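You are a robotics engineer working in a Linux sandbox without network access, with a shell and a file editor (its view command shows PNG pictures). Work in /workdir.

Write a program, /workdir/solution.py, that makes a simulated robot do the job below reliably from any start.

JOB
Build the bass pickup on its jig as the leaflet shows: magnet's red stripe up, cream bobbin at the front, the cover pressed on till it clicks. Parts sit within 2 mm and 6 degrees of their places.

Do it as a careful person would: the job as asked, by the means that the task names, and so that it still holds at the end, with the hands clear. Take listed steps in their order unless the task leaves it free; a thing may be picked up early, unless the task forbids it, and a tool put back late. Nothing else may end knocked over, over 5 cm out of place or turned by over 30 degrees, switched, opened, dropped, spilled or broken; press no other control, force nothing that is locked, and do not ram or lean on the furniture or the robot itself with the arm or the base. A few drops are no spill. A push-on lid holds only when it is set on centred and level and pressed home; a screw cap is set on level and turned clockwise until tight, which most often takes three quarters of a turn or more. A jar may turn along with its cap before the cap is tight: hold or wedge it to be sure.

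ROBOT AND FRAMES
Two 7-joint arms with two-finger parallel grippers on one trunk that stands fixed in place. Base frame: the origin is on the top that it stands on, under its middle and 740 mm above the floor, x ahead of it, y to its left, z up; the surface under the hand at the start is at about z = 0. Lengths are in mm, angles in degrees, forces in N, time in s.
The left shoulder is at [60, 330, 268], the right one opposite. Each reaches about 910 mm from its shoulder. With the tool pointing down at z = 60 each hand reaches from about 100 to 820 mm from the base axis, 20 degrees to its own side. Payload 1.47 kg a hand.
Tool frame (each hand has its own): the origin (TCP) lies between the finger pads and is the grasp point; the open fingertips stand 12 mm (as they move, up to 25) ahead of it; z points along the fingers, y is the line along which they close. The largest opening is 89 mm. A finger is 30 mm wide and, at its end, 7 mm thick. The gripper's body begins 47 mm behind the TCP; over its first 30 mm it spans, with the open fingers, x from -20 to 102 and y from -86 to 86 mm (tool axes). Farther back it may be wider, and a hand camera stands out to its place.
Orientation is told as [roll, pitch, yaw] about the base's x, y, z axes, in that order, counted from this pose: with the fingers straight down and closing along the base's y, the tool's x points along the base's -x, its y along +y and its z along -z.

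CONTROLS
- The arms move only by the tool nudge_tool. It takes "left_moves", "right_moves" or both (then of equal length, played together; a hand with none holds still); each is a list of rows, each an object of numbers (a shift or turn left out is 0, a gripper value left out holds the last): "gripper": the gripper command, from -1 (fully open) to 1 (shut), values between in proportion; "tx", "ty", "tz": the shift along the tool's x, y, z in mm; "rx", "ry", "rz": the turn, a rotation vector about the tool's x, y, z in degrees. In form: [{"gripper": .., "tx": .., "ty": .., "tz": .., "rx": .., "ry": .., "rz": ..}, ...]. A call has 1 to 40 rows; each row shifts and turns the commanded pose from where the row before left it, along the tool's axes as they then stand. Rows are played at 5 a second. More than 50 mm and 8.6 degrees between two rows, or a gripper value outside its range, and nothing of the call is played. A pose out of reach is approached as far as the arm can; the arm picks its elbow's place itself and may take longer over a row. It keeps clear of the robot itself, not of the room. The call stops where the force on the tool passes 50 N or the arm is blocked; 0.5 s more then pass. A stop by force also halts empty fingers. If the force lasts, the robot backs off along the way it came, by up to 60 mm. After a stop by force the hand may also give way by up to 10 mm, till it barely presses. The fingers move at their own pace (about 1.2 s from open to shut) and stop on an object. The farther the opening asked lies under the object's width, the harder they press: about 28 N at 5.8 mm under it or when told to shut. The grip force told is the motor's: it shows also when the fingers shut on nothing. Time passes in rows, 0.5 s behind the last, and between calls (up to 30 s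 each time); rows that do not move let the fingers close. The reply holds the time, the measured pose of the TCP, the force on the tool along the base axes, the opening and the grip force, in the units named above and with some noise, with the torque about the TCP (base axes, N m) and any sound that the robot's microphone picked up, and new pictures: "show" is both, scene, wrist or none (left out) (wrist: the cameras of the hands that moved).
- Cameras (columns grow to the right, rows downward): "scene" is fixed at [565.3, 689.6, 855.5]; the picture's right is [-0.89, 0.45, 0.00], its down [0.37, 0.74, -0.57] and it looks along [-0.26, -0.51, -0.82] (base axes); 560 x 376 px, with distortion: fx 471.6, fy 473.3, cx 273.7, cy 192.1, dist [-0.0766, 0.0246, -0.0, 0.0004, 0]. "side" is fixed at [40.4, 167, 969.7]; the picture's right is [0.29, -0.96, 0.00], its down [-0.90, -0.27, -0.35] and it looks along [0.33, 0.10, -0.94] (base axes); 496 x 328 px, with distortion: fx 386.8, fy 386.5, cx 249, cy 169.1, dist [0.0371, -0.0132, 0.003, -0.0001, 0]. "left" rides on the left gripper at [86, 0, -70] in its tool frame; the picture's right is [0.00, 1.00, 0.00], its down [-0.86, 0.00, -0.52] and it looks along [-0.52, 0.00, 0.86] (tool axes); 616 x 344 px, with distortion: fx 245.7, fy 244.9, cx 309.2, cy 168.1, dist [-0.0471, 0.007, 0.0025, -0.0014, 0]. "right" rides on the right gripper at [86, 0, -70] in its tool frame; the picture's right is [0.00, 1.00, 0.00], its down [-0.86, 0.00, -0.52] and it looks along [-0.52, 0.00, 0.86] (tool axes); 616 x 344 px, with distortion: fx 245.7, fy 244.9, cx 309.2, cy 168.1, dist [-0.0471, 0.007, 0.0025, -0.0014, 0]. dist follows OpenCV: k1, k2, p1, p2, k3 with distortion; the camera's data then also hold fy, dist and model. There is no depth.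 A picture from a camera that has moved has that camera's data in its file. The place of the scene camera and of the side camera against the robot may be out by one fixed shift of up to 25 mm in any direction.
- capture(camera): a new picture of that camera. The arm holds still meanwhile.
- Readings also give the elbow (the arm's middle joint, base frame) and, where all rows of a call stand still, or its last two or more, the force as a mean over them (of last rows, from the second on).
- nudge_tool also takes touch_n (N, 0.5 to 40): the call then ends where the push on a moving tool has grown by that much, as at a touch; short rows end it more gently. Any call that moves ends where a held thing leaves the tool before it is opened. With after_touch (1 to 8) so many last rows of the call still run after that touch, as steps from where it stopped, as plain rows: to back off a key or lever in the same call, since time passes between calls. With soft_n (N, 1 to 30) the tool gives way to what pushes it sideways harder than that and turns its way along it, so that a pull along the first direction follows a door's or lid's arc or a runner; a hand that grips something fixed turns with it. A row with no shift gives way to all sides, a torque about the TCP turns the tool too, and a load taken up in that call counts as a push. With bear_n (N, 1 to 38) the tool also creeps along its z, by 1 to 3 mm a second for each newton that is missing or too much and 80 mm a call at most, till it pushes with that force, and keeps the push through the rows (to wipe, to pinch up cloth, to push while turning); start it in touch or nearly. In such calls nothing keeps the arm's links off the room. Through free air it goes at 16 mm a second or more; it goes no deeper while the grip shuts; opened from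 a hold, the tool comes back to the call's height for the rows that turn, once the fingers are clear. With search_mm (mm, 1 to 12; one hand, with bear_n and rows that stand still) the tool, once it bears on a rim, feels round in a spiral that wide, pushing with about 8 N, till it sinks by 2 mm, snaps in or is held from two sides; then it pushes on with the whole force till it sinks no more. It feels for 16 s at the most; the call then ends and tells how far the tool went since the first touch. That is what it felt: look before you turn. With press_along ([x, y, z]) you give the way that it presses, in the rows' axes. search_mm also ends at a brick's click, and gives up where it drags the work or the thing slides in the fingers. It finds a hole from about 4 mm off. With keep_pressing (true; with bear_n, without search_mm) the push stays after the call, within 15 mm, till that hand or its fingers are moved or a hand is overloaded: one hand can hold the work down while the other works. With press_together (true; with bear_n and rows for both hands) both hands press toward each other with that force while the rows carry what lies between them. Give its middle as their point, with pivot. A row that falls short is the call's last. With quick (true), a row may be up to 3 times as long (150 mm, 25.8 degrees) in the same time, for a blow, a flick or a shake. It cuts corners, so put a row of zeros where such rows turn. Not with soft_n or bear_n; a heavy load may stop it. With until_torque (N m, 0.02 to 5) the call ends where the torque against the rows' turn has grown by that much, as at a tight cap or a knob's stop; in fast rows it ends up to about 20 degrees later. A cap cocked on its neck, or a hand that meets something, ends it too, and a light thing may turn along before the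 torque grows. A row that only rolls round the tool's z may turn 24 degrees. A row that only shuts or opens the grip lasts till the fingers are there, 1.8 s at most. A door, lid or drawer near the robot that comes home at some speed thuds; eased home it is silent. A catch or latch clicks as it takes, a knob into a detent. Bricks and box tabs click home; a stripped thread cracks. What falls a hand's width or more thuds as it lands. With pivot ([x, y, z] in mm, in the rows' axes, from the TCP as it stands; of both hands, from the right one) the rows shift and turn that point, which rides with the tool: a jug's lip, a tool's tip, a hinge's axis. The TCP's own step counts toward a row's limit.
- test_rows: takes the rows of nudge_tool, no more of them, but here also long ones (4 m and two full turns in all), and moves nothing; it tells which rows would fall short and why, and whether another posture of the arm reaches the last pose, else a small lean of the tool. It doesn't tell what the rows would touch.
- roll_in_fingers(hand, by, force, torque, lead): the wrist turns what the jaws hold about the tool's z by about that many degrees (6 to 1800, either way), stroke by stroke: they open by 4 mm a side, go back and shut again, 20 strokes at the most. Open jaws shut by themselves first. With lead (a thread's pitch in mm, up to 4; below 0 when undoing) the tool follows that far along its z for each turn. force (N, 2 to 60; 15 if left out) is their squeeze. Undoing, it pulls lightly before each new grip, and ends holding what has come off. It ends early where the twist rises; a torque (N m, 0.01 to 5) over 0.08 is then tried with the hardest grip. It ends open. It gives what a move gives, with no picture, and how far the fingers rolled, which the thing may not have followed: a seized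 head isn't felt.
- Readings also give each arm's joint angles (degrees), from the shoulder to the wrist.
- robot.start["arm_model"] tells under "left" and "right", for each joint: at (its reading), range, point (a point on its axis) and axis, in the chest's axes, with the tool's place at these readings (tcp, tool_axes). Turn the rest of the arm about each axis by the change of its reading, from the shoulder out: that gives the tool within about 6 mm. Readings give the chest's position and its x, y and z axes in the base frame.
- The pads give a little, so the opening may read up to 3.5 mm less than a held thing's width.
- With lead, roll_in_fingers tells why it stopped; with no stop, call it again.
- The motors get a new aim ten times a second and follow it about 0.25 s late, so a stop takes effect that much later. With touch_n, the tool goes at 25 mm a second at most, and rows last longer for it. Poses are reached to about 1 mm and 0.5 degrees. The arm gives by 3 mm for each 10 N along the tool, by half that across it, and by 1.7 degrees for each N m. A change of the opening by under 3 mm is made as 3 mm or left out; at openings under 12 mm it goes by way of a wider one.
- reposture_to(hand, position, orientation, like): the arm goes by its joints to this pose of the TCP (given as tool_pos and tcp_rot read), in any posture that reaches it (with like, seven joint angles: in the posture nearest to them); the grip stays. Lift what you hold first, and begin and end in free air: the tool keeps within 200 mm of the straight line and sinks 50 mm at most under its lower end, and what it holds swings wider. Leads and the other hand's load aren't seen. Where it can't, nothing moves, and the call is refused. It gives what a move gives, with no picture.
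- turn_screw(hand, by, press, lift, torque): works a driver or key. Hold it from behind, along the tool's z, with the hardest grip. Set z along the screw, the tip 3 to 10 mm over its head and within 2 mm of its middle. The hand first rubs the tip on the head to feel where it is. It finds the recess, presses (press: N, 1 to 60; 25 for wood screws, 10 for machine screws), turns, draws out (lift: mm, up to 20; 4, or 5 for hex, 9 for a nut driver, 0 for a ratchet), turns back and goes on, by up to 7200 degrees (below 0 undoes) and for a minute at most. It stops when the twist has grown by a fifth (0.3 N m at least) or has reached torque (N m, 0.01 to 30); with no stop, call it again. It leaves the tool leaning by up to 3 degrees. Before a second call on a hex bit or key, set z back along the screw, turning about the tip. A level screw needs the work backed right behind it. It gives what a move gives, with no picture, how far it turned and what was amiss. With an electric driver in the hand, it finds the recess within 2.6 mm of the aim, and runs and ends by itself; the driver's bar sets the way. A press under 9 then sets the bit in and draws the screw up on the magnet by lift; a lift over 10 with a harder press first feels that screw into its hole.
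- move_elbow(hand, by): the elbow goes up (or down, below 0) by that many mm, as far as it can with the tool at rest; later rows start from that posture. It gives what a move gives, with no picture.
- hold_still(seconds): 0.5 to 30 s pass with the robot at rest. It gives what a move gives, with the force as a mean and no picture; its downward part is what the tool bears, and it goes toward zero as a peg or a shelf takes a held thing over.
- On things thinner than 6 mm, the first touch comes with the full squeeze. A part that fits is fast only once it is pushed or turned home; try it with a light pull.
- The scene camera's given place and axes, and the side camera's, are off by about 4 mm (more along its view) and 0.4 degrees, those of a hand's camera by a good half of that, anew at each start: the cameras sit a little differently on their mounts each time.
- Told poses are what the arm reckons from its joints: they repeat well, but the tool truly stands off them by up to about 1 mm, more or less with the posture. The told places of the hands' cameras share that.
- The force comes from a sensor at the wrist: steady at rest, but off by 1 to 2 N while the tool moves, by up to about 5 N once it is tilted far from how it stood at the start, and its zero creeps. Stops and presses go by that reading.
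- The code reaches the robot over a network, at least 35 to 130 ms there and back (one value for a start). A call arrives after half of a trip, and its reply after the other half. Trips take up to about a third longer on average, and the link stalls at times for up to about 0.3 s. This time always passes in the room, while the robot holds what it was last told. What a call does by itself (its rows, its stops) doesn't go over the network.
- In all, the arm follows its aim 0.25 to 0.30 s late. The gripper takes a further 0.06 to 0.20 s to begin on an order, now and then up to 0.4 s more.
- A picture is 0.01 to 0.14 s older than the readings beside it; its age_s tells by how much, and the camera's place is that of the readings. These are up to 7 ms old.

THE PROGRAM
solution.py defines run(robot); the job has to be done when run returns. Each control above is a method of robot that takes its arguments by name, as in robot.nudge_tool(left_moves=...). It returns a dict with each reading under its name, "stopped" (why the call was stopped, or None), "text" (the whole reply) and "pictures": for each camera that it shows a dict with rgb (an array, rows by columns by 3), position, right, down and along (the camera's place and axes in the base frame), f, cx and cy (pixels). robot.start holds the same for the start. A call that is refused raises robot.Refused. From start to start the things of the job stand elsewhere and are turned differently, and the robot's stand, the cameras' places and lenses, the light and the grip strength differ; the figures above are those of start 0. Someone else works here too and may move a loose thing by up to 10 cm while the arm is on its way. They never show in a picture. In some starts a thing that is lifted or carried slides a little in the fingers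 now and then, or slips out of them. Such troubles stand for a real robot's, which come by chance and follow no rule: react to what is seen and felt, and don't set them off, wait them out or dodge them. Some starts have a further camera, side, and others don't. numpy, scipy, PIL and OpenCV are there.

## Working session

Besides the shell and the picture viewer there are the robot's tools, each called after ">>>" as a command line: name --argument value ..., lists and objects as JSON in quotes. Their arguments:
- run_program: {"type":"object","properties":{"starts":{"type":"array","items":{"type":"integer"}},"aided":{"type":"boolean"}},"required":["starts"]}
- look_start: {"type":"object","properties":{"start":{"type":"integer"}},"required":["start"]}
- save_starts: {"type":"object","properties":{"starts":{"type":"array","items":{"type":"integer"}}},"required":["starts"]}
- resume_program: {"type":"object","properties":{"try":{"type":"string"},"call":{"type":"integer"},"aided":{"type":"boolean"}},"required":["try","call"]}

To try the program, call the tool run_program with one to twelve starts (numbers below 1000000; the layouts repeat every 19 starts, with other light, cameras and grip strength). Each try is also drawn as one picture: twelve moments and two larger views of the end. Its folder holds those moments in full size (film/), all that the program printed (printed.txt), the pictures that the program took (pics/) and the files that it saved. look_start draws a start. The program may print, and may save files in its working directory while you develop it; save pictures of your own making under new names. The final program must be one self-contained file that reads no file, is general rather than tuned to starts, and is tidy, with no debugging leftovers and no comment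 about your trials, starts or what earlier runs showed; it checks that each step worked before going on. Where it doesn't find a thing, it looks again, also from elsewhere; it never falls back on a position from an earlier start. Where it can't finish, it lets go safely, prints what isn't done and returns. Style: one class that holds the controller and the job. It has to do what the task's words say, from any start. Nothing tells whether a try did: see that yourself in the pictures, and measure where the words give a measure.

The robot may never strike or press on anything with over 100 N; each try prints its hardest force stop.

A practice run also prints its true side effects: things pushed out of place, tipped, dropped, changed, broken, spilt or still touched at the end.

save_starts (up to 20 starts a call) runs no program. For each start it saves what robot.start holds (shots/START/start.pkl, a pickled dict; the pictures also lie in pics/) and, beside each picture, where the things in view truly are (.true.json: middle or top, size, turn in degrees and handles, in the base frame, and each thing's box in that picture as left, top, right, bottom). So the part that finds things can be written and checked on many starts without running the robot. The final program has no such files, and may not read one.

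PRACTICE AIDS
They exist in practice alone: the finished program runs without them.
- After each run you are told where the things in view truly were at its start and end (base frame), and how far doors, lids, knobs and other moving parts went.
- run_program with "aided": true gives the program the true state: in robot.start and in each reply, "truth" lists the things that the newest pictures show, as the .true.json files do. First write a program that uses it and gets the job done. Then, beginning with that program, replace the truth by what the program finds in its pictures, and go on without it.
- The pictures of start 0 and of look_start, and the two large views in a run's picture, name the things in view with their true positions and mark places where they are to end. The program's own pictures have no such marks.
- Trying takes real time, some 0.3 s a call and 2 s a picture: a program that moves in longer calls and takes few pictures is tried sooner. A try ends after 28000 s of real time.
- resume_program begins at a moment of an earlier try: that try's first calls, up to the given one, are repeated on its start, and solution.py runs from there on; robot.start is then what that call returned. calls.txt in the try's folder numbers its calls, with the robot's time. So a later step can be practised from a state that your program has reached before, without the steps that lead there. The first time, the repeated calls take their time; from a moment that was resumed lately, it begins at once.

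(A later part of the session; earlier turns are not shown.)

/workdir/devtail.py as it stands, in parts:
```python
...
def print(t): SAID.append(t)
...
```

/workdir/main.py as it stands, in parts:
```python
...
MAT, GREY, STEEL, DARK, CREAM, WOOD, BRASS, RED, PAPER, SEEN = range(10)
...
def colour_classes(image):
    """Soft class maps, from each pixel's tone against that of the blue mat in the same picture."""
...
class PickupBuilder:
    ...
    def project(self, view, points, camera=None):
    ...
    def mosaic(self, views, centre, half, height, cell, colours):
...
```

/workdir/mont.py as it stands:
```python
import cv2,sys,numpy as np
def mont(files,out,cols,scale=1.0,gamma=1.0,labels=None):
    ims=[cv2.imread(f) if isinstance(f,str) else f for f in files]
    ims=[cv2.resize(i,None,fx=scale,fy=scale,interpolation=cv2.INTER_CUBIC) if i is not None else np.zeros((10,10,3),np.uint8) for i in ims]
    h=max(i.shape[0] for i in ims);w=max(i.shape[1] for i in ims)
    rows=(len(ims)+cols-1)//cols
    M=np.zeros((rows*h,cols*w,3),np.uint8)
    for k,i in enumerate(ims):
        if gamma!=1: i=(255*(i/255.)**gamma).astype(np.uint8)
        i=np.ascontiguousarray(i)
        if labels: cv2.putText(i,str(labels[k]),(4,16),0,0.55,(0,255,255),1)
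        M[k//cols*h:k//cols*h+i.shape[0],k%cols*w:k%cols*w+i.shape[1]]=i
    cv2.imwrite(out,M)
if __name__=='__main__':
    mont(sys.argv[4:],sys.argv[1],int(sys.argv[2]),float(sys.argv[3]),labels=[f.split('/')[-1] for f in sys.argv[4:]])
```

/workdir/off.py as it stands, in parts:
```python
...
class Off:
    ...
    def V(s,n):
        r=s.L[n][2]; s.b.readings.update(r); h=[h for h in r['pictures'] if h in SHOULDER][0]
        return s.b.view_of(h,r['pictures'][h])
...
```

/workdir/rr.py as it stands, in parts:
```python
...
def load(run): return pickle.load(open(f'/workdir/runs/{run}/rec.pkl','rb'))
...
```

```bash
cd /workdir && sed -n 760,1200p main.py
```

```text
            slopes = np.array([(misses(state + 1e-3 * axis) - miss) / 1e-3 for axis in np.eye(len(state))]).T
            for _ in range(4):
                weighted = slopes.T / (1 + (miss / max(0.4, reach / 4)) ** 2)
                change = -np.linalg.solve(weighted @ slopes + np.diag(spread ** -2), weighted @ miss + state / spread ** 2)
                state, miss = state + change, miss + slopes @ change
        return guess @ from_step(state), (abs(miss) < 0.7).sum() / max(expected, len(outline) / 4)

    def screens(self, skip=None):
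        """The parts on the jig, as boxes that hide edges behind them."""
        screens = [(self.jig, [box((-59, 59), (-15, 15), (7, 17))])]
        for kind in PARTS:
            if kind.name in self.built and kind is not skip:
                length, width, _ = kind.size
                screens.append((self.jig @ self.built[kind.name],
                                [box((-length / 2, length / 2), (-width / 2, width / 2), (0, kind.face - 0.5))]))
        return screens

    # Finding things

    def turn_and_look(self):
        start = self.aim[self.hand]
        way = 90 if self.winding(start) < -180 else -90
        views = []
        for turn in range(1, 4):
            if abs(self.winding(start) + way * turn + 180) < 165:
                if not self.move(start @ frame(yaw=-way * turn), rest=3, opening=FULL_OPENING, show="wrist"):
                    break
                views.append(self.view_of(self.hand, self.readings["pictures"][self.hand]))
        return views

    def off_the_robot(self, places, margin):
        feet = ((SHOULDER["left"], 65), (SHOULDER["right"], 65), (np.zeros(2), 45))
        return np.all([norm(places[:, :2] - foot, axis=1) > radius + margin for foot, radius in feet], 0)

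    def find_jig(self):
        """Find the jig and the leaflet from afar, park one arm and measure the jig with the other."""
        pictures = self.robot.start["pictures"]
        views = [self.view_of(hand, pictures[hand]) for hand in SHOULDER if hand in pictures]
        for self.hand in SHOULDER:
            views += self.turn_and_look()
        sources = [views] + [[self.view_of(name, picture)] for name, picture in pictures.items() if name not in SHOULDER]
        for source in sources:
            for jig in self.search(JIG, source, (350, 0), 650, lambda places: self.off_the_robot(places, 70)):
                leaflets = self.search(LEAFLET, source, jig.pose[:2, 3], 420)
                if jig.score < 0.35 or not leaflets:
                    continue
                self.leaflet = leaflets[0].pose
                self.jig = jig.pose @ frame(yaw=0 if carry(inv(jig.pose), self.leaflet[:3, 3])[1] > 0 else 180)
                self.hand = max(SHOULDER, key=lambda hand: norm(self.jig[:2, 3] - SHOULDER[hand]) + self.behind(SHOULDER[hand]))
                try:
                    self.change_hands()
                    return
                except RuntimeError as trouble:
                    print(f"Looking for the jig again: {trouble}")
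        raise RuntimeError("the jig was not found")

    def calibrate(self):
        """Measure the jig and how this hand's camera sits on its mount, from four sides."""
        views = self.look_round(self.jig[:2, 3], 110)
        found = self.search(JIG, views, self.jig[:2, 3], 40) if len(views) > 2 else []
        if not found:
            raise RuntimeError("the jig is not where it seemed to be")
        if not self.jig_by_hand:
            self.jig = found[0].pose @ frame(yaw=0 if found[0].pose[:2, 0] @ self.jig[:2, 0] > 0 else 180)
        outline = JIG_BASE if self.built else np.r_[JIG_BASE, JIG_BLOCK]
        pose, quality = self.fit(outline, self.jig, views, LYING_FLAT + (3, 3, 3, 0.3, 0.3, 0.3), self.screens(),
                                 (10, 7, 5, 4, 3, 2, 1.5, 1.5))
        if quality < 0.55:
            raise RuntimeError("the jig could not be measured")
        self.jig = frame((*pose[:2, 3], 0), yaw_of(pose))
        if not self.jig_by_hand:
            turned = self.jig @ frame(yaw=180)
            self.jig = max((self.jig, turned), key=lambda jig: self.lettering(views, jig))
            self.note_things(views + self.look_round(self.jig[:2, 3], 235, 20), self.jig[:2, 3], 400)
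        self.jig_by_hand[self.hand] = self.jig

    def lettering(self, views, jig):
        """How much print there is where the jig, in this pose, would have the word FRONT."""
        strip = carry(jig @ frame((0, -31, 0)), top_face(50, 8, 6.4, 0.7))[None]
        amount = 0
        for view in views:
            if carry(inv(jig), self.camera(view)[:3, 3])[1] < 20:
                shades = cv2.remap(view.image, self.project(view, strip).astype(np.float32), None, cv2.INTER_LINEAR).mean(2)
                amount = max(amount, np.mean(shades < 0.8 * np.percentile(shades, 75)))
        return amount

    def on_the_table(self, places, margin):
        """Which places lie between the robot and the leaflet, and this far off the robot's feet."""
        along, behind, _ = carry(inv(self.leaflet), places).T
        return self.off_the_robot(places, margin) & (places[:, 0] > 0) & (behind < np.where(abs(along) < 215, -5, 40))

    def beside_jig(self, places):
        x, y, _ = carry(inv(self.jig), places).T
        return np.minimum(slab(x, y, 148, 78), slab(x, y, 192, 22))

    def deck(self):
        """The height of the top of what stands on the jig."""
        return max([18.0] + [kind.seat[2] + kind.face for kind in PARTS if kind.name in self.built])

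    def unclaimed(self, places, margin=4.0):
        """Which places lie on the table beside the jig and the parts."""
        free = self.on_the_table(places, 5) & (self.beside_jig(places) > 2)
        for part in self.things:
            if part.kind in PARTS and part.score > part.kind.likely:
                free &= slab(*carry(inv(part.pose), places).T[:2], *part.kind.size[:2]) > margin
        return free

    def note_wood(self, views, centre, radius):
        """Map the wooden rests and the rack, which the fingers have to stay clear of."""
        maps, points = self.mosaic(views, centre, radius, 11, 1.5, [WOOD])
        wood = points[cv2.erode(maps[WOOD], np.ones((2, 2))) > 0.55] + [0, 0, 1]
        self.wood = np.r_[self.wood[norm(self.wood[:, :2] - centre, axis=1) > radius],
                          wood[self.unclaimed(wood, 2) & (norm(wood[:, :2] - centre, axis=1) <= radius)]]

    def note_things(self, views, centre, radius):
        """Replace what is known within a circle by what these pictures show."""
        self.things = [thing for thing in self.things if norm(thing.pose[:2, 3] - centre) > radius]
        for kind in PARTS:
            if kind.name not in self.built:
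                found = self.search(kind, views, centre, radius, lambda places: self.on_the_table(places, 10))
                if norm(centre - self.jig[:2, 3]) < radius:
                    found += self.search(kind, views, self.jig[:2, 3], 70, floor=self.deck())
                best = max([thing.score for thing in found], default=0)
                self.things += [thing for thing in found if thing.score > max(0.12, 0.8 * best)]
        self.note_wood(views, centre, radius)
        poles = [thing for kind in (POLE, LYING_POLE) for thing in self.search(kind, views, centre, radius, self.unclaimed)]
        for pole in sorted(poles, key=lambda pole: -pole.score):
            rivals = [thing for thing in self.things if thing.kind in (POLE, LYING_POLE) and thing.kind is not pole.kind]
            if pole.score > 0.25 and all(norm(rival.pose[:2, 3] - pole.pose[:2, 3]) > 20 for rival in rivals):
                self.things.append(pole)

    def survey(self, place, height=150, radius=210):
        reach = place - SHOULDER[self.hand]
        centre = self.in_the_open(SHOULDER[self.hand] + min(norm(reach), 600) * unit(reach))
        views = self.look_round(centre, height)
        if views:
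            self.note_things(views, centre, radius + norm(centre - place) / 2)

    def letdowns_at(self, pose):
        return sum(norm(place - pose[:2, 3]) < 10 for place in self.letdowns)

    def find(self, *kinds):
        """The most promising loose thing of these kinds, surveying further afield as needed."""
        if self.look_again_at is not None:
            place, self.look_again_at = self.look_again_at, None
            self.survey(place)
        ring = [carry(self.jig, (*(230 * heading(angle)), 0))[:2] for angle in range(0, 360, 60)]
        places = [self.jig[:2, 3]] + ring
        while True:
            merits = [(thing.score * 0.8 ** self.letdowns_at(thing.pose), thing) for thing in self.things if thing.kind in kinds]
            merit, thing = max(merits, key=lambda pair: pair[0], default=(0, None))
            if thing and (merit > thing.kind.likely or not places):
                return thing
            if not places:
                raise RuntimeError(f"no {kinds[0].name} was found")
            self.survey(places.pop(0))

    # Handling things

    def measure(self, thing, grasp):
        """Look at a part from two sides and fit its pose, flat on the table or leaning on something."""
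        kind, place, yaw = thing.kind, thing.pose[:2, 3], yaw_of(grasp.pose @ DOWN)
        views = self.look_from(place, 85, [yaw + (90 if self.winding(grasp.pose) < -180 else -90)])
        views.append(self.look(raised(grasp.pose, 55), opening=FULL_OPENING))
        found = self.search(kind, views, place, 40, floor=thing.pose[2, 3])
        if not found:
            raise RuntimeError(f"the {kind.name} is no longer there")
        flat, flat_quality = self.fit(kind.outline, found[0].pose, views, LYING_FLAT)
        thing.pose, quality = flat, flat_quality
        for _ in range(3):
            rough = self.align(kind, raised(found[0].pose, 5), views, (5, 5, 8, 9, 9, 4))
            pose, free_quality = self.fit(kind.outline, rough, views, ANY_POSE)
            if free_quality > max(quality, flat_quality + 0.05):
                thing.pose, quality = pose, free_quality
            if quality > 0.75:
                break
        if quality < (0.5 if self.letdowns_at(thing.pose) else 0.62):
            raise RuntimeError(f"the {kind.name} could not be measured")
        self.things = [other for other in self.things if other.kind is not kind] + [thing]
        self.note_wood(views, thing.pose[:2, 3], 60)

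    def measure_pole(self, pole, grasp):
        views = [self.look(raised(grasp.pose, 45), opening=32)]
        found = self.search(POLE, views, pole.pose[:2, 3], 5)
        if not found or found[0].score < 0.25:
            raise RuntimeError("no pole stands there")
        pole.pose = self.fit(POLE.outline, found[0].pose, views, (2, 2) + (0.01,) * 4, reaches=(2.5, 2, 1.5))[0]
        grasp.pose = pole.pose @ grasp.local

    def measure_lying_pole(self, pole):
        views = self.look_round(pole.pose[:2, 3], 80)
        fine = SimpleNamespace(**{**vars(LYING_POLE), "cell": 0.7, "yaws": range(0, 180, 3)})
        found = self.search(fine, views, pole.pose[:2, 3], 10) if views else []
        if not found or found[0].score < 0.25:
            raise RuntimeError("no pole lies there")
        pole.pose = found[0].pose
        self.note_wood(views, pole.pose[:2, 3], 60)

    def take(self, thing, grasp):
        self.go(raised(grasp.pose, 42), opening=grasp.opening)
        self.move(raised(grasp.pose, thing.kind.size[2] + 8), 5)
        self.settle()
        if self.lower(grasp.pose, 5) > 3:
            raise RuntimeError(f"the fingers met something beside the {thing.kind.name}")
        self.grip(0)
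        if abs(self.opening() - grasp.width) > 2.5:
            self.grip(grasp.opening)
            raise RuntimeError(f"the {thing.kind.name} is not between the fingers")
        local = inv(self.tool()) @ thing.pose
        local[1, 3] = inv(grasp.local)[1, 3]
        self.held = SimpleNamespace(kind=thing.kind, pose=local, width=self.opening(), opening=grasp.opening)
        self.target, self.things = None, [other for other in self.things if other is not thing]
        self.rise(45)

    def release(self):
        held, self.held = self.held, None
        self.grip(held.opening)
        self.rise(45, stride=50)

    def put_down(self):
        """Set what the hand holds on a free spot of the mat."""
        kind, local, shoulder = self.held.kind, self.held.pose, SHOULDER[self.hand]
        spots = [spot for spot in carry(self.jig, top_face(500, 440, 0, 20))[:, :2]
                 if 330 < norm(spot - shoulder) < 560 and not self.way_out(spot)]
        everything = np.vstack([self.obstacles(spot)[::3, :2] for spot in spots[::25]])
        room = cKDTree(everything).query(spots)[0]
        for index in np.argsort(-room)[:12]:
            spot, options = spots[index], []
            obstacles = self.obstacles(spot)
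            for turn in range(0, 360, 30):
                pose = frame((*spot, 0), bearing(spot - shoulder) + turn)
                later = min(self.crowding(option.pose, option.opening, obstacles) + abs(self.wrist_radius(option.pose) - 400) / 50
                            for option in self.raising_grasps(SimpleNamespace(pose=pose))) if kind is LYING_POLE else 0
                options.append(SimpleNamespace(pose=pose @ inv(local), thing=pose, opening=self.held.opening, cost=later))
            choice = self.choose(options, worst=12)
            if choice:
                break
        else:
            raise RuntimeError(f"there is no room to put the {kind.name} down")
        self.go(raised(choice.pose, 45), choice.pose[2, 3] + 55)
        self.move(raised(choice.pose, -6), 3, touch_n=4)
        self.release()
        self.things.append(SimpleNamespace(kind=kind, score=1.0, pose=choice.thing))
        return self.things[-1]

    def raising_grasps(self, pole):
        """Leaning grips with a corner of the fingers on either end of a lying pole."""
        lean = np.radians(-RAISING_LEAN)
        tips = (2.5 - POLE_LENGTH / 2 + 15 * np.cos(lean), 0, 15 * np.sin(lean) - 1)
        return [self.grasp_option(pole, frame(yaw=yaw) @ hand_pose(tips, 0, RAISING_LEAN, 9.5), 9.5, 0) for yaw in (0, 180)]

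    def stand_up(self, pole):
        """Stand a lying pole on its end, moving it first to where there is room for that if need be."""
        for _ in range(2):
            self.target = pole
            self.plan_grasp(pole)
            self.measure_lying_pole(pole)
            grasp = None if self.letdowns_at(pole.pose) % 2 else self.choose(self.raising_grasps(pole), pole, worst=6)
            if grasp:
                self.take(pole, grasp)
                upright = frame(yaw=yaw_of(grasp.local @ DOWN)) @ frame((POLE_LENGTH / 2, 0, POLE_RADIUS), pitch=-90)
                self.held.kind, self.held.pose = POLE, self.held.pose @ upright
                return self.put_down()
            self.take(pole, self.plan_grasp(pole))
            pole = self.put_down()
        raise RuntimeError("there is no room to stand the pole up")

    # Building

    def seat_of(self, kind):
        if kind is PLATE:
            return self.jig @ frame(kind.seat)
        return self.jig @ raised(self.built[PLATE.name], -PLATE.seat[2]) @ frame(kind.seat)

    def seat_in(self, hole):
        bobbin, x = POLE_HOLES[hole]
        return self.jig @ self.built[bobbin.name] @ frame((x, 0, PLATE_TOP - bobbin.seat[2]))

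    def check_hold(self, view):
        """Measure the part in the fingers; one picture judges distance poorly, so only a clear slide counts."""
        kind, guess = self.held.kind, view.tool @ self.held.pose
        spread = np.array((0.5, 4, 4, 6, 0.4, 0.4) if kind is PLATE else (4, 0.5, 4, 0.3, 6, 0.4))
        pose, quality = self.fit(kind.outline, guess, [view], spread)
        for _ in range(3):
            if quality < 0.75:
                again = self.fit(kind.outline, self.align(kind, guess, [view], spread * 1.3), [view], spread)
                pose, quality = max((pose, quality), again, key=lambda result: result[1])
        if quality < 0.5:
            raise RuntimeError(f"the {kind.name} could not be measured in the fingers")
        shift, sight = pose[:3, 3] - guess[:3, 3], unit(guess[:3, 3] - self.camera(view)[:3, 3])
        if norm(np.cross(shift, sight)) > 1.3 or abs(shift @ sight) > 5 or norm(to_step(inv(guess) @ pose)[3:]) > 2:
            self.held.pose = inv(view.tool) @ pose

    def insert(self, seat):
        """Carry the held part over its seat and lower it in, feeling for the way if it bears too early."""
        kind = self.held.kind
        if kind is POLE:
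            seat = seat @ frame(yaw=-yaw_of(inv(self.held.pose) @ DOWN))
        choice = self.choose([SimpleNamespace(pose=raised(seat @ frame(yaw=turn) @ inv(self.held.pose), 12), turn=turn,
                                              opening=self.held.opening, cost=4.0 * (turn % 180 != 0))
                              for turn in range(0, 360, 30 if kind is POLE else 180)])
        if choice is None:
            raise RuntimeError(f"the {kind.name} cannot be brought to the jig in this grip")
        seat = seat @ frame(yaw=choice.turn)
        clear = (50 if self.deck() > 30 else 41) - seat[2, 3]
        for _ in range(3):
            above = raised(seat @ inv(self.held.pose), clear + 8)
            if kind is POLE:
                self.go(above, above[2, 3])
            else:
                self.check_hold(self.look(above, above[2, 3]))
            goal = seat @ inv(self.held.pose)
            self.move(raised(goal, clear), 3)
            self.settle()
            if self.lower(raised(goal, kind.let_go)) + kind.let_go > kind.entered:
                self.play([{}, {}, {}], bear_n=8, search_mm=5, press_along=np.round(-self.tool()[2, :3], 3).tolist())
                self.settle()
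            if self.tool()[2, 3] - goal[2, 3] < kind.entered + 1:
                return
            self.rise(above[2, 3] - self.tool()[2, 3] + 10, stride=50)
        raise RuntimeError(f"the {kind.name} did not go in")

    def press_home(self):
        """Push the cover down, still in the grip, until it clicks."""
        for _ in range(9):
            if self.clicked or abs(self.readings[self.hand + "_ft_force"][2]) > 40:
                break
            self.move(raised(self.aim[self.hand], -2), 1, rest=2)
        if not self.clicked:
            raise RuntimeError("the cover did not click")
        self.move(raised(self.tool(), 0.3), 2)

    def is_seated(self, kind):
        """Measure whether a part sits in its place on the jig, and note how it lies there."""
        seat = self.seat_of(kind)
        views = self.look_round(seat[:2, 3], 100)
        if not views or not any(found.score > 0.25 for found in self.search(kind, views, seat[:2, 3], 6, floor=seat[2, 3])):
            return False
        pose, quality = self.fit(kind.outline, seat, views, (3, 3, 3, 2, 3, 3), self.screens(), (4, 3, 2, 1.5, 1.5))
        if quality < 0.5:
            return False
        self.things = [thing for thing in self.things if thing.kind is not kind]
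        off = to_step(inv(seat) @ pose)
        if norm(off[:2]) > 1.8 or off[2] > 1.6 or abs(off[3]) > 4 or abs(off[4]) > 1.5 or abs(off[5]) > 3:
            self.things.append(SimpleNamespace(kind=kind, score=1.0, pose=pose))
            return False
        pose = inv(self.jig) @ pose
        self.built[kind.name] = frame((*pose[:2, 3], kind.seat[2]), yaw_of(pose))
        return True

    def is_filled(self, hole):
        """Feel with the shut fingers whether a pole's top stands over this hole at the right height."""
        top = self.seat_in(hole) @ frame((0, 0, POLE_LENGTH))
        pose = min((hand_pose(top[:3, 3], yaw_of(top) + turn) for turn in (0, 180)),
                   key=lambda pose: abs(self.winding(pose) + 180))
        self.go(raised(pose, 18), pose[2, 3] + 45, opening=0)
        self.grip(0)
        self.settle()
        gap = self.lower(raised(pose, -3)) - 3
        self.rise(40)
        return -1.6 < gap < 2.5

    def fit_part(self, kind, again):
        if again and (kind is not COVER or self.clicked) and self.is_seated(kind):
            return
        if self.clicked:
            raise RuntimeError("the cover clicked but is not seen to sit right")
        self.target = thing = self.find(kind)
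        self.measure(thing, self.plan_grasp(thing))
        self.take(thing, self.plan_grasp(thing))
        self.insert(self.seat_of(kind))
        if kind is COVER:
            self.press_home()
        self.release()
        if not self.is_seated(kind):
            raise RuntimeError(f"the {kind.name} does not sit right")

    def fit_pole(self, hole, again):
        if not (again and self.is_filled(hole)):
            self.target = pole = self.find(POLE, LYING_POLE)
            if pole.kind is LYING_POLE:
                self.target = pole = self.stand_up(pole)
            grasp = self.plan_grasp(pole)
            self.measure_pole(pole, grasp)
            self.take(pole, grasp)
            self.insert(self.seat_in(hole))
            self.release()
            if not self.is_filled(hole):
                self.look_again_at = self.jig[:2, 3]
                raise RuntimeError("the pole does not stand in its hole")
        self.filled.add(hole)

    def recover(self):
        """Get the hand free and clear after a setback."""
        if self.target is not None and self.look_again_at is None:
            self.look_again_at = self.target.pose[:2, 3]
            self.letdowns.append(self.look_again_at)
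            self.things = [thing for thing in self.things if thing is not self.target]
        self.target = None
        self.settle()
        self.rise(max(CRUISE - self.tool()[2, 3], 0), stride=30)
        if self.held:
            self.put_down()

    def persist(self, step, subject):
        for attempt in range(ATTEMPTS):
            try:
                if attempt:
                    self.recover()
                step(subject, attempt > 0)
                return
            except RuntimeError as trouble:
                print(f"Setback: {trouble}")
        raise RuntimeError("too many setbacks")

    def build(self):
        self.find_jig()
        for kind in PARTS[:-1]:
            self.persist(self.fit_part, kind)
        self.survey(self.jig[:2, 3], 200, 280)
        for hole in range(len(POLE_HOLES)):
            self.persist(self.fit_pole, hole)
        self.persist(self.fit_part, COVER)

    def run(self):
        try:
            self.build()
            print("The pickup is built and the cover has clicked.")
        except RuntimeError as trouble:
            missing = [kind.name for kind in PARTS if kind.name not in self.built]
            print(f"Stopped: {trouble}. Not fitted: {', '.join(missing)}; poles in: {len(self.filled)} of 8.")
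        try:
            self.recover()
            self.rise(100, stride=45)
        except RuntimeError as trouble:
            print(f"While clearing the hand: {trouble}")


def run(robot):
    PickupBuilder(robot).run()
```

```bash
cd /workdir && cat off.py && cat devtail.py && cat sm.py && head -c 5000 runs/017_start5/trace.txt
```

```text
import re,numpy as np,importlib
from types import SimpleNamespace
from rr import *
import main as M
from main import *
from scipy.spatial.transform import Rotation
def fm(T): return np.round(np.r_[T[:3,3],Rotation.from_matrix(T[:3,:3]).as_euler('xyz',degrees=True)],1).tolist()
def P(t):
    v=[float(x) for x in t.split(',')] if isinstance(t,str) else t
    return frame(v[:3],v[5],v[4],v[3])
class Off:
    def __init__(s,run):
        s.L=load(run); s.T=open(f'/workdir/runs/{run}/trace.txt').read().split('\n')
        b=s.b=PickupBuilder(SimpleNamespace(start=s.L[0][2]))
        b.leaflet=P(re.search(r'<leaflet \[(.*?)\]','\n'.join(s.T)).group(1))
        i=next(i for i,t in enumerate(s.T) if 'calibrate()' in t); t=next(t for t in s.T[i:] if 'fit([' in t)
        vs=s.views(t); b.hand=vs[0].camera; b.jig=P(re.search(r'\[\[(.*?)\]',t).group(1))
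        pose,q=b.fit(np.r_[JIG_BASE,JIG_BLOCK],b.jig,vs,LYING_FLAT+(3,3,3,.3,.3,.3),b.screens(),(10,7,5,4,3,2,1.5,1.5))
        b.jig=frame((*pose[:2,3],0),yaw_of(pose))
    def V(s,n):
        r=s.L[n][2]; s.b.readings.update(r); h=[h for h in r['pictures'] if h in SHOULDER][0]
        return s.b.view_of(h,r['pictures'][h])
    def views(s,t): return [s.V(int(n)) for n in re.findall(r'v(\d+)',t.split('->')[0])]
import cv2
from mont import mont
def crop(b,v,centre,half=22,z=9,pts=(),gamma=0.7):
    c=np.round(b.project(v,np.array([centre],float))[0]).astype(int)
    im=cv2.getRectSubPix(np.asarray(v.raw if hasattr(v,'raw') else v.image,np.float32),(2*half+1,2*half+1),tuple(map(float,c)))
    im=bgr(np.clip(255*(np.clip(cv2.resize(im,None,fx=z,fy=z,interpolation=cv2.INTER_CUBIC),0,255)/255)**gamma,0,255).astype(np.uint8))
    for P_,col in pts:
        for p in b.project(v,P_): cv2.circle(im,tuple(np.round((p-c+half+.5)*z-.5).astype(int).tolist()),1,col,-1)
    return im


# ---- development only ----
import pickle, time, traceback, sys, os
def fm(T): return np.round(np.r_[T[:3,3],Rotation.from_matrix(T[:3,:3]).as_euler('xyz',degrees=True)],1).tolist()
class Rec:
    def __init__(s,r,log=None):
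        s.r=r; s.start=r.start; s.Refused=r.Refused; s.log=[('start',None,r.start)]
    def __getattr__(s,k):
        f=getattr(s.r,k)
        def g(**a):
            try: out=f(**a)
            except s.Refused as e: s.log.append((k,a,str(e))); raise
            s.log.append((k,a,out)); return dict(out)
        return g
def short(x):
    if isinstance(x,np.ndarray): return str(fm(x if x[2,2]>-.2 else x@DOWN) if x.shape==(4,4) else np.round(x,1).tolist() if x.size<8 else x.shape).replace(' ','')
    if isinstance(x,SimpleNamespace):
        d=vars(x)
        if 'pattern' in d: return x.name
        if 'told' in d: return 'v%s'%d.get('n','')
        return '<'+' '.join(short(d[k]) if k in('kind','pose') else k[0]+'=%.2f'%d[k] for k in ('kind','pose','score','cost') if k in d)+'>'
    if isinstance(x,(list,tuple)): return '['+' '.join(short(y) for y in x[:6])+('..%d'%len(x) if len(x)>6 else '')+']'
    if isinstance(x,(float,np.floating)): return '%.2f'%x
    return 'fn' if callable(x) else str(x)
def instrument(b,out):
    depth=[0]; b.t0=time.time()
    def w(t): out.write('%s%s\n'%(' '*depth[0],t)); out.flush()
    b.w=w
    def stamp(): return '#%d t%.0f r%.0f'%(len(b.robot.log)-1,b.readings['clock'],time.time()-b.t0)
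    def wrap(name,enter=True,res=False,args=slice(None)):
        f=getattr(b,name)
        def g(*a,**k):
            if enter: w('%s(%s) %s'%(name,' '.join(short(x) for x in a[args]),stamp()))
            depth[0]+=1
            try: r=f(*a,**k)
            except RuntimeError as e:
                if not getattr(e,'seen',0): e.seen=1; w('!! %s %s'%(e,stamp()))
                raise
            finally: depth[0]-=1
            if res: w('%s%s -> %s'%(name,'' if enter else '(%s)'%' '.join(short(x) for x in a[args]),short(r)))
            return r
        setattr(b,name,g)
    for n in 'find_jig calibrate park survey fit_part fit_pole measure measure_pole measure_lying_pole take put_down stand_up insert press_home recover'.split(): wrap(n)
    wrap('is_seated',True,True); wrap('is_filled',True,True,slice(0,1))
    wrap('fit',False,True,slice(2,3)); wrap('align',False,True,slice(0,0)); wrap('choose',False,True,slice(0,0)); wrap('lettering',False,True,slice(0,0))
    f0=b.search
    def search(kind,views,centre,radius,*a,**k):
        r=f0(kind,views,centre,radius,*a,**k)
        if radius<60 or kind in (JIG,LEAFLET): w('search(%s) -> %s'%(short(views),short(r[:2])))
        return r
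    b.search=search
    f1=b.note_things
    def note(*a):
        f1(*a); w('things '+short(a[0])+' '+'; '.join('%s %.0f,%.0f %.2f'%(t.kind.name,*t.pose[:2,3],t.score) for t in sorted(b.things,key=lambda t:-t.score)[:17]))
    b.note_things=note
    f2=b.view_of
    def view_of(*a):
        v=f2(*a); v.n=len(b.robot.log)-1
        return v
    b.view_of=view_of
    f3=b.play
    def play(rows,opening=None,show='none',**k):
        n=len(b.robot.log)
        try: return f3(rows,opening,show,**k)
        finally:
            r=b.robot.log[-1][2]; h=b.hand
            if isinstance(r,dict) and (k or r['stopped'] or 'heard' in r['text'] or len(rows)==1 or abs(r[h+'_ft_force'][2])>4):
                w('play#%d %s %s F%s op%.1f gf%.0f %s %s'%(n,list(k),short(b.tool()),short(np.array(r[h+'_ft_force'])),b.opening(),r[h+'_grip_force'],(r['stopped'] or '').partition(': ')[2][:44],r['text'].partition('heard:')[2].split('\n')[0]))
    b.play=play
    f4=b.check_hold
    def hold(v):
        old=b.held.pose; f4(v); w('hold change %s'%short(to_step(inv(old)@b.held.pose))) if old is not b.held.pose else 0
    b.check_hold=hold
    f6=b.raise_elbow
    def el():
        n=len(b.robot.log); e0=b.readings[b.hand+'_elbow']; f6()
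        if len(b.robot.log)>n: w('elbow#%d %s %s -> %s J%s %s'%(n,b.hand,e0,b.readings[b.hand+'_elbow'],np.round(b.readings[b.hand+'_joint angles']).astype(int).tolist(),b.readings['stopped']))
    b.raise_elbow=el
    f5=b.within_reach
    def wr(pose,ap):
        r=f5(pose,ap)
        if not r: w('unreachable %s %s'%(short(pose),str(b.robot.log[-1][2].get('text','') if isinstance(b.robot.log[-1][2],dict) else b.robot.log[-1][2])[:130].replace('\n',' ')))
        return r
    b.within_reach=wr
import builtins
SAID=[]
def print(t): SAID.append(t)
def run(robot):
    rec=Rec(robot); b=PickupBuilder(rec); instrument(b,open('trace.txt','w'))
    try: JOB(b)
    except Exception: b.w(traceback.format_exc()); print('CRASH',traceback.format_exc()[-300:])
    finally:
        b.w('\n'.join(SAID)); builtins.print(len(SAID)-1,'setbacks;',SAID[-1][-150:] if SAID else '')
        pickle.dump(rec.log,open('rec.pkl','wb'))
def JOB(b): b.run()
"""summary of runs: python sm.py 017"""
import sys,glob,re
for d in sorted(glob.glob(f'/workdir/runs/{sys.argv[1]}_start*'),key=lambda d:int(d.split('start')[1])):
    try: T=open(d+'/trace.txt').read().split('\n')
    except OSError: continue
    t='\n'.join(T)
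    print('==',d.split('/')[-1],'searches',t.count("'search_mm'"),'elbow',t.count('elbow#'),'surveys',t.count('survey('),'parks',t.count('park()'),'holdchg',re.findall(r'hold change (\S+)',t)[:4],'blocked',t.count('blocked'),re.findall(r'#\d+ t\d+ r\d+',t)[-1])
    c=0
    for i,l in enumerate(T):
        if '!!' in l or 'Traceback' in l:
            c+=1
            if c<=int(sys.argv[2] if len(sys.argv)>2 else 5): print('   L%d'%(i+1),l.strip()[3:110])
find_jig() #0 t0 r0
 search([v0 v0 v1 v2 v3 v4..8]) -> [<jig [354.0,200.0,0.0,0.0,0.0,48.0] s=0.71> <jig [226.0,-440.0,0.0,0.0,0.0,138.0] s=0.27>]
 search([v0 v0 v1 v2 v3 v4..8]) -> [<leaflet [458.0,24.0,0.0,0.0,0.0,-132.0] s=0.87> <leaflet [282.0,-208.0,0.0,0.0,0.0,-116.0] s=0.59>]
 park() #6 t22 r35
  play#12 [] [310.5,-164.4,294.8,0.0,0.0,-146.5] F[0.0,0.0,0.0] op88.8 gf0  
 calibrate() #13 t36 r59
  choose() -> <[354.0,200.0,122.1,0.0,0.0,21.1] c=1.12>
  choose() -> <[354.0,200.0,122.1,0.0,0.0,111.1] c=0.04>
  choose() -> <[354.0,200.0,122.1,0.0,0.0,-158.9] c=0.04>
  elbow#16 left [-29.0, 232.0, 533.9] -> [-2.2, 305.0, 558.0] J[-2, -21, 26, 155, 13, 45, -55] None
  choose() -> <[354.0,200.0,122.1,0.0,0.0,-68.9] c=1.12>
  search([v14 v15 v17 v18]) -> [<jig [354.0,196.0,0.0,0.0,0.0,48.0] s=0.79>]
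  fit([v14 v15 v17 v18]) -> [[354.0,197.9,-0.0,-0.0,0.0,-135.0] 0.93]
  lettering() -> 0.42
  lettering() -> 0
  choose() -> <[354.0,197.9,247.1,0.0,0.0,-49.2] c=1.69>
  elbow#19 left [-33.9, 220.0, 528.1] -> [-13.8, 278.0, 551.9] J[-14, -24, 39, 155, 21, 46, 118] None
  choose() -> <[354.0,197.9,247.1,0.0,0.0,-139.2] c=0.12>
  elbow#21 left [-66.2, 264.1, 530.1] -> [-51.0, 319.7, 544.0] J[3, -32, 18, 141, 10, 69, 146] None
  choose() -> <[354.0,197.9,247.1,0.0,0.0,130.8] c=0.01>
  choose() -> <[354.0,197.9,247.1,0.0,0.0,40.8] c=0.69>
  things [v14 v15 v17 v18 v20 v22..8] pole 254,249 0.94; pole 364,117 0.91; pole 323,299 0.90; pole 364,72 0.88; pole 430,54 0.87; pole 308,-78 0.79; pole 80,104 0.64; black bobbin 474,224 0.63; cream bobbin 578,266 0.59; magnet 456,147 0.52; lying pole 330,244 0.46; baseplate 456,320 0.46; cover 258,4 0.46; lying pole 300,-107 0.36; lying pole 61,96 0.36; lying pole 628,273 0.35; lying pole 388,595 0.32
fit_part(baseplate False) #24 t66 r116
 choose() -> <[456.0,319.9,24.0,0.0,0.0,-160.0] c=3.26>
 measure(<baseplate [456.0,319.9,0.0,0.0,0.0,110.0] s=0.46> <[456.0,319.9,24.0,0.0,0.0,-160.0] c=3.26>) #24 t66 r116
  choose() -> <[456.0,319.9,97.1,0.0,0.0,110.0] c=0.15>
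  search([v25 v26]) -> [<baseplate [446.0,315.9,0.0,0.0,0.0,110.0] s=0.48>]
  fit([v25 v26]) -> [[445.7,315.4,0.0,0.0,-0.0,109.4] 0.28]
  align() -> [451.6,313.9,13.0,4.1,0.5,105.3]
  fit([v25 v26]) -> [[451.1,314.0,13.0,-0.2,1.1,105.7] 0.89]
 choose() -> <[450.9,314.4,37.0,1.1,0.2,-164.3] c=0.00>
 take(<baseplate [451.1,314.0,13.0,-0.2,1.1,105.7] s=0.46> <[450.9,314.4,37.0,1.1,0.2,-164.3] c=0.00>) #26 t79 r134
  play#29 ['touch_n'] [451.6,314.3,37.1,1.4,0.3,-164.5] F[0.2,0.0,-0.1] op88.8 gf0  
  play#30 [] [451.3,314.4,36.9,1.4,0.3,-164.5] F[0.2,0.0,0.2] op81.0 gf27  
 insert([354.0,197.9,20.0,0.0,0.0,-135.0]) #31 t87 r150
  choose() -> <[354.4,197.7,55.9,0.3,0.1,134.7] c=0.00>
  fit([v32]) -> [[353.5,198.3,46.5,2.0,0.0,45.0] 0.96]
  play#34 ['touch_n'] [354.7,197.2,45.1,0.2,0.0,134.7] F[-0.4,-0.1,0.4] op81.0 gf28 the force on the tool changed by as much as  
  play#35 ['touch_n'] [354.4,197.3,44.5,0.8,0.2,134.7] F[-0.9,0.4,1.6] op81.0 gf28 the force on the tool changed by as much as  
 play#36 [] [354.5,197.2,44.5,0.8,0.2,134.7] F[-0.1,-0.1,-0.1] op88.4 gf0  
 is_seated(baseplate) #37 t98 r172
  choose() -> <[354.0,197.9,112.1,0.0,0.0,20.8] c=1.12>
  choose() -> <[354.0,197.9,112.1,0.0,0.0,110.8] c=0.04>
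  choose() -> <[354.0,197.9,112.1,0.0,0.0,-159.2] c=0.04>
  choose() -> <[354.0,197.9,112.1,0.0,0.0,-69.2] c=1.12>
  search([v38 v39 v40 v41]) -> [<baseplate [356.0,197.9,20.0,0.0,0.0,40.0] s=0.86>]
  fit([v38 v39 v40 v41]) -> [[354.5,197.7,19.7,-0.6,-0.1,-135.2] 0.74]
 is_seated -> True
fit_part(magnet False) #41 t113 r196
 choose() -> <[469.0,136.0,26.9,0.0,0.0,140.0] c=13.45>
 measure(<magnet [456.0,146.9,0.0,0.0,0.0,140.0] s=0.52> <[469.0,136.0,26.9,0.0,0.0,140.0] c=13.45>) #42 t113 r197
  choose() -> <[456.0,146.9,97.1,0.0,0.0,-130.0] c=0.19>
  search([v44 v45]) -> [<magnet [457.5,146.9,0.0,0.0,0.0,140.0] s=0.63>]
  fit([v44 v45]) -> [[456.6,146.8,-0.3,0.0,0.0,144.1] 0.84]
  align() -> [456.2,145.9,-2.0,8.5,-0.2,144.4]
  fit([v44 v45]) -> [[456.4,146.7,-1.1,2.2,0.6,144.4] 0.90]
 choose() -> <[470.5,137.8,26.0,2.2,0.6,144.4] c=17.92>
 take(<magnet [456.4,146.7,-1.1,2.2,0.6,144.4] s=0.52> <[470.5,137.8,26.0,2.2,0.6,144.4] c=17.92>) #46 t121 r210
  play#49 ['touch_n'] [470.2,137.6,35.1,2.0,0.6,144.5] F[0.3,-0.1,0.4] op19.6 gf0 the force on the tool changed by as much as  
  play#50 ['touch_n'] [470.4,137.5,35.1,2.1,0.6,144.5] F[0.0,0.1,0.6] op19.6 gf0 the force on the tool changed by as much as  
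  !! the fingers met something beside the magnet #50 t127 r218
recover() #50 t127 r218
fit_part(magnet True) #51 t129 r221
 is_seated(magnet) #51 t129 r221
  choose() -> <[354.5,197.7,112.1,0.0,0.0,20.8] c=1.12>
  choose() -> <[354.5,197.7,112.1,0.0,0.0,110.8] c=0.04>
  choose() -> <[354.5,197.7,112.1,0.0,0.0,-159.2] c=0.04>
  choose() -> <[354.5,197.7,112.1,0.0,0.0,-69.2] c=1.12>
  search([v52 v53 v54 v55]) -> []
 is_seated -> False
 survey([456.4,146.7]) #55 t146 r247
  choose() -> <[429.6,164.2,162.1,0.0,0.0,-69.2] c=1.1
```

View /workdir/view/a.png

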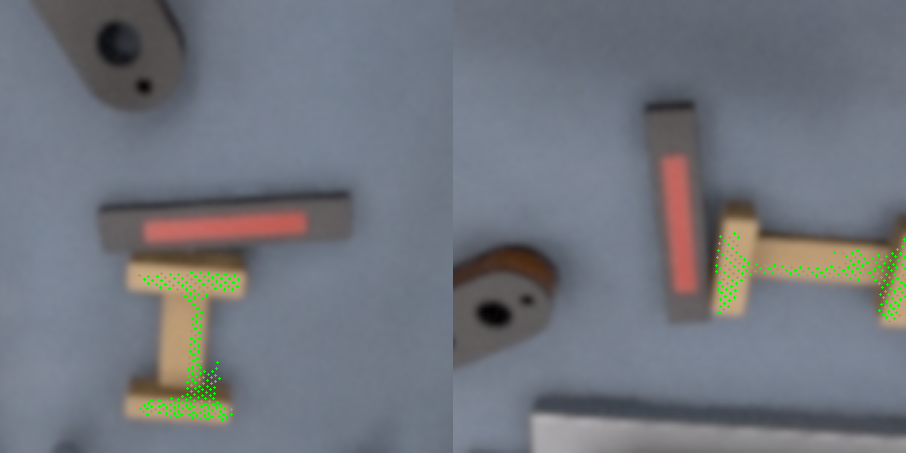

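```bash
cd /workdir && cat > t1.py <<'EOF'
from off import *
o=Off('017_start5'); b=o.b
vs=[o.V(44),o.V(45)]
ims=[]
for v in vs+[None]:
    for col in (WOOD,):
        maps,pts=b.mosaic([v] if v else vs,np.array([456,147.]),70,10.5,0.5,[WOOD,MAT,CREAM,BRASS,RED,DARK])
        im=np.dstack([maps[MAT]*120+maps[BRASS]*255,maps[WOOD]*255,maps[CREAM]*255+maps[RED]*255])
        ims.append(np.clip(im,0,255).astype(np.uint8)[::-1].copy())
cv2.imwrite('view/a.png',np.hstack(ims))
print(b.mount)
v=vs[0]
c=colour_classes(v.image)
for p in [(440,135,10),(430,140,10),(445,128,10)]:
    px=b.project(v,np.array([p],float))[0].astype(int); print(px,v.image[px[1],px[0]],np.round(c[px[1],px[0]],2))
EOF
python t1.py; cat lay.py | head -30; python - <<'EOF'
import json,glob
t=json.load(open(sorted(glob.glob('/workdir/shots/5/pics/*scene*true.json'))[0]))
for x in (t if isinstance(t,list) else t.get('things',t)): print(x)
EOF
```

```text
{'left': array([[ 9.99997753e-01,  1.79070477e-03, -1.13449152e-03,
         3.70157949e+00],
       [-1.79186849e-03,  9.99997869e-01, -1.02557971e-03,
         1.93877799e+00],
       [ 1.13265259e-03,  1.02761027e-03,  9.99998831e-01,
        -2.04124294e+00],
       [ 0.00000000e+00,  0.00000000e+00,  0.00000000e+00,
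         1.00000000e+00]])}
[298 176] [144.32855  111.571106  78.2011  ] [0. 0. 0. 0. 0. 1. 0. 0. 0. 1.]
[285 179] [117.82716   99.3312    83.344284] [0.   0.   0.   0.19 0.11 0.   0.   0.   0.45 1.  ]
[309 179] [ 80.576256  88.13556  103.122734] [1. 0. 0. 0. 0. 0. 0. 0. 0. 1.]
import json,glob,numpy as np
J={s:(353,199,-135) for s in range(19)}
for s in (2,16,17): J[s]=(318,163,-135)
J[6]=(261,-260,-90);J[8]=J[18]=(310,12,0);J[15]=(339,-9,180)
def truth(s):
    T={}
    for f in glob.glob(f'/workdir/shots/{s}/pics/*.true.json'):
        for t in json.load(open(f))['things']: T[(t['name'],tuple(t['centre']))]=t
    return list(T.values())
if __name__=='__main__':
  for s in range(19):
    x,y,a=J[s]; c,n=np.cos(np.radians(a)),np.sin(np.radians(a))
    P=[]
    for t in truth(s):
        p=np.array(t['centre'])[:2]-(x,y); P.append((t['name'],c*p[0]+n*p[1],-n*p[0]+c*p[1],t))
    Q=np.array([p[1:3] for p in P if not any(w in p[0] for w in('rest','rack','leaf'))])
    print(s,len(Q),Q.min(0).round(),Q.max(0).round(),np.hypot(*Q.T).max().round(),[(k[:6],round(a),round(b))+((t['size'],) if s==0 else ()) for k,a,b,t in P if k in('leaflet','magnet rest','pole rack')])
{'name': 'brass baseplate', 'centre': [451.0, 314.0, 21.0], 'size': [122.0, 52.0, 17.0], 'yaw': 106.0, 'tilt': 1, 'foot_top_z': [12.0, 30.0], 'box': [233, 151, 276, 177]}
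{'name': 'bar magnet', 'centre': [456.0, 147.0, 3.0], 'size': [64.0, 12.0, 6.0], 'yaw': 144.0, 'tilt': 0, 'foot_top_z': [0.0, 6.0], 'box': [293, 194, 319, 204]}
{'name': 'cream bobbin', 'centre': [579.0, 266.0, 7.0], 'size': [88.0, 22.0, 13.0], 'yaw': 12.0, 'tilt': 0, 'foot_top_z': [0.0, 13.0], 'box': [289, 133, 309, 158]}
{'name': 'black bobbin', 'centre': [475.0, 225.0, 7.0], 'size': [88.0, 22.0, 13.0], 'yaw': -102.0, 'tilt': 0, 'foot_top_z': [0.0, 13.0], 'box': [275, 164, 300, 190]}
{'name': 'pole piece', 'centre': [76.0, 103.0, 13.0], 'size': [10.0, 10.0, 25.0], 'yaw': 13.0, 'tilt': 0, 'foot_top_z': [0.0, 25.0], 'box': [205, 325, 211, 333]}
{'name': 'pole piece', 'centre': [364.0, 69.0, 13.0], 'size': [10.0, 10.0, 25.0], 'yaw': 164.0, 'tilt': 0, 'foot_top_z': [0.0, 25.0], 'box': [306, 237, 311, 245]}
{'name': 'pole piece', 'centre': [430.0, 51.0, 13.0], 'size': [10.0, 10.0, 25.0], 'yaw': 119.0, 'tilt': 0, 'foot_top_z': [0.0, 25.0], 'box': [330, 221, 335, 230]}
{'name': 'pole piece', 'centre': [306.0, -85.0, 13.0], 'size': [10.0, 10.0, 25.0], 'yaw': 63.0, 'tilt': 0, 'foot_top_z': [0.0, 25.0], 'box': [347, 299, 353, 307]}
{'name': 'pole piece', 'centre': [322.0, 300.0, 13.0], 'size': [10.0, 10.0, 25.0], 'yaw': -127.0, 'tilt': 0, 'foot_top_z': [0.0, 25.0], 'box': [221, 194, 225, 202]}
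{'name': 'pole piece', 'centre': [252.0, 250.0, 13.0], 'size': [10.0, 10.0, 25.0], 'yaw': -138.0, 'tilt': 0, 'foot_top_z': [0.0, 25.0], 'box': [215, 225, 220, 233]}
{'name': 'pole piece', 'centre': [330.0, 243.0, 9.0], 'size': [10.0, 10.0, 25.0], 'yaw': 29.0, 'tilt': 64, 'foot_top_z': [-2.0, 21.0], 'box': [238, 206, 248, 212]}
{'name': 'pole piece', 'centre': [364.0, 115.0, 13.0], 'size': [10.0, 10.0, 25.0], 'yaw': -71.0, 'tilt': 0, 'foot_top_z': [0.0, 25.0], 'box': [291, 225, 295, 234]}
{'name': 'pickup cover', 'centre': [255.0, -3.0, 11.0], 'size': [95.0, 52.0, 22.0], 'yaw': -122.0, 'tilt': 0, 'foot_top_z': [0.0, 22.0], 'box': [286, 271, 324, 323]}
{'name': 'leaflet', 'centre': [529.0, -47.0, 133.0], 'size': [420.0, 193.0, 265.0], 'yaw': -132.0, 'tilt': 0, 'foot_top_z': [0.0, 265.0], 'box': [330, 93, 503, 317]}
{'name': 'baseplate rest', 'centre': [449.0, 376.0, 6.0], 'size': [78.0, 60.0, 12.0], 'yaw': -132.0, 'tilt': 0, 'foot_top_z': [0.0, 12.0], 'box': [225, 140, 247, 167]}
{'name': 'magnet rest', 'centre': [424.0, 127.0, 5.0], 'size': [52.0, 30.0, 10.0], 'yaw': -135.0, 'tilt': 0, 'foot_top_z': [0.0, 10.0], 'box': [297, 201, 312, 222]}
```

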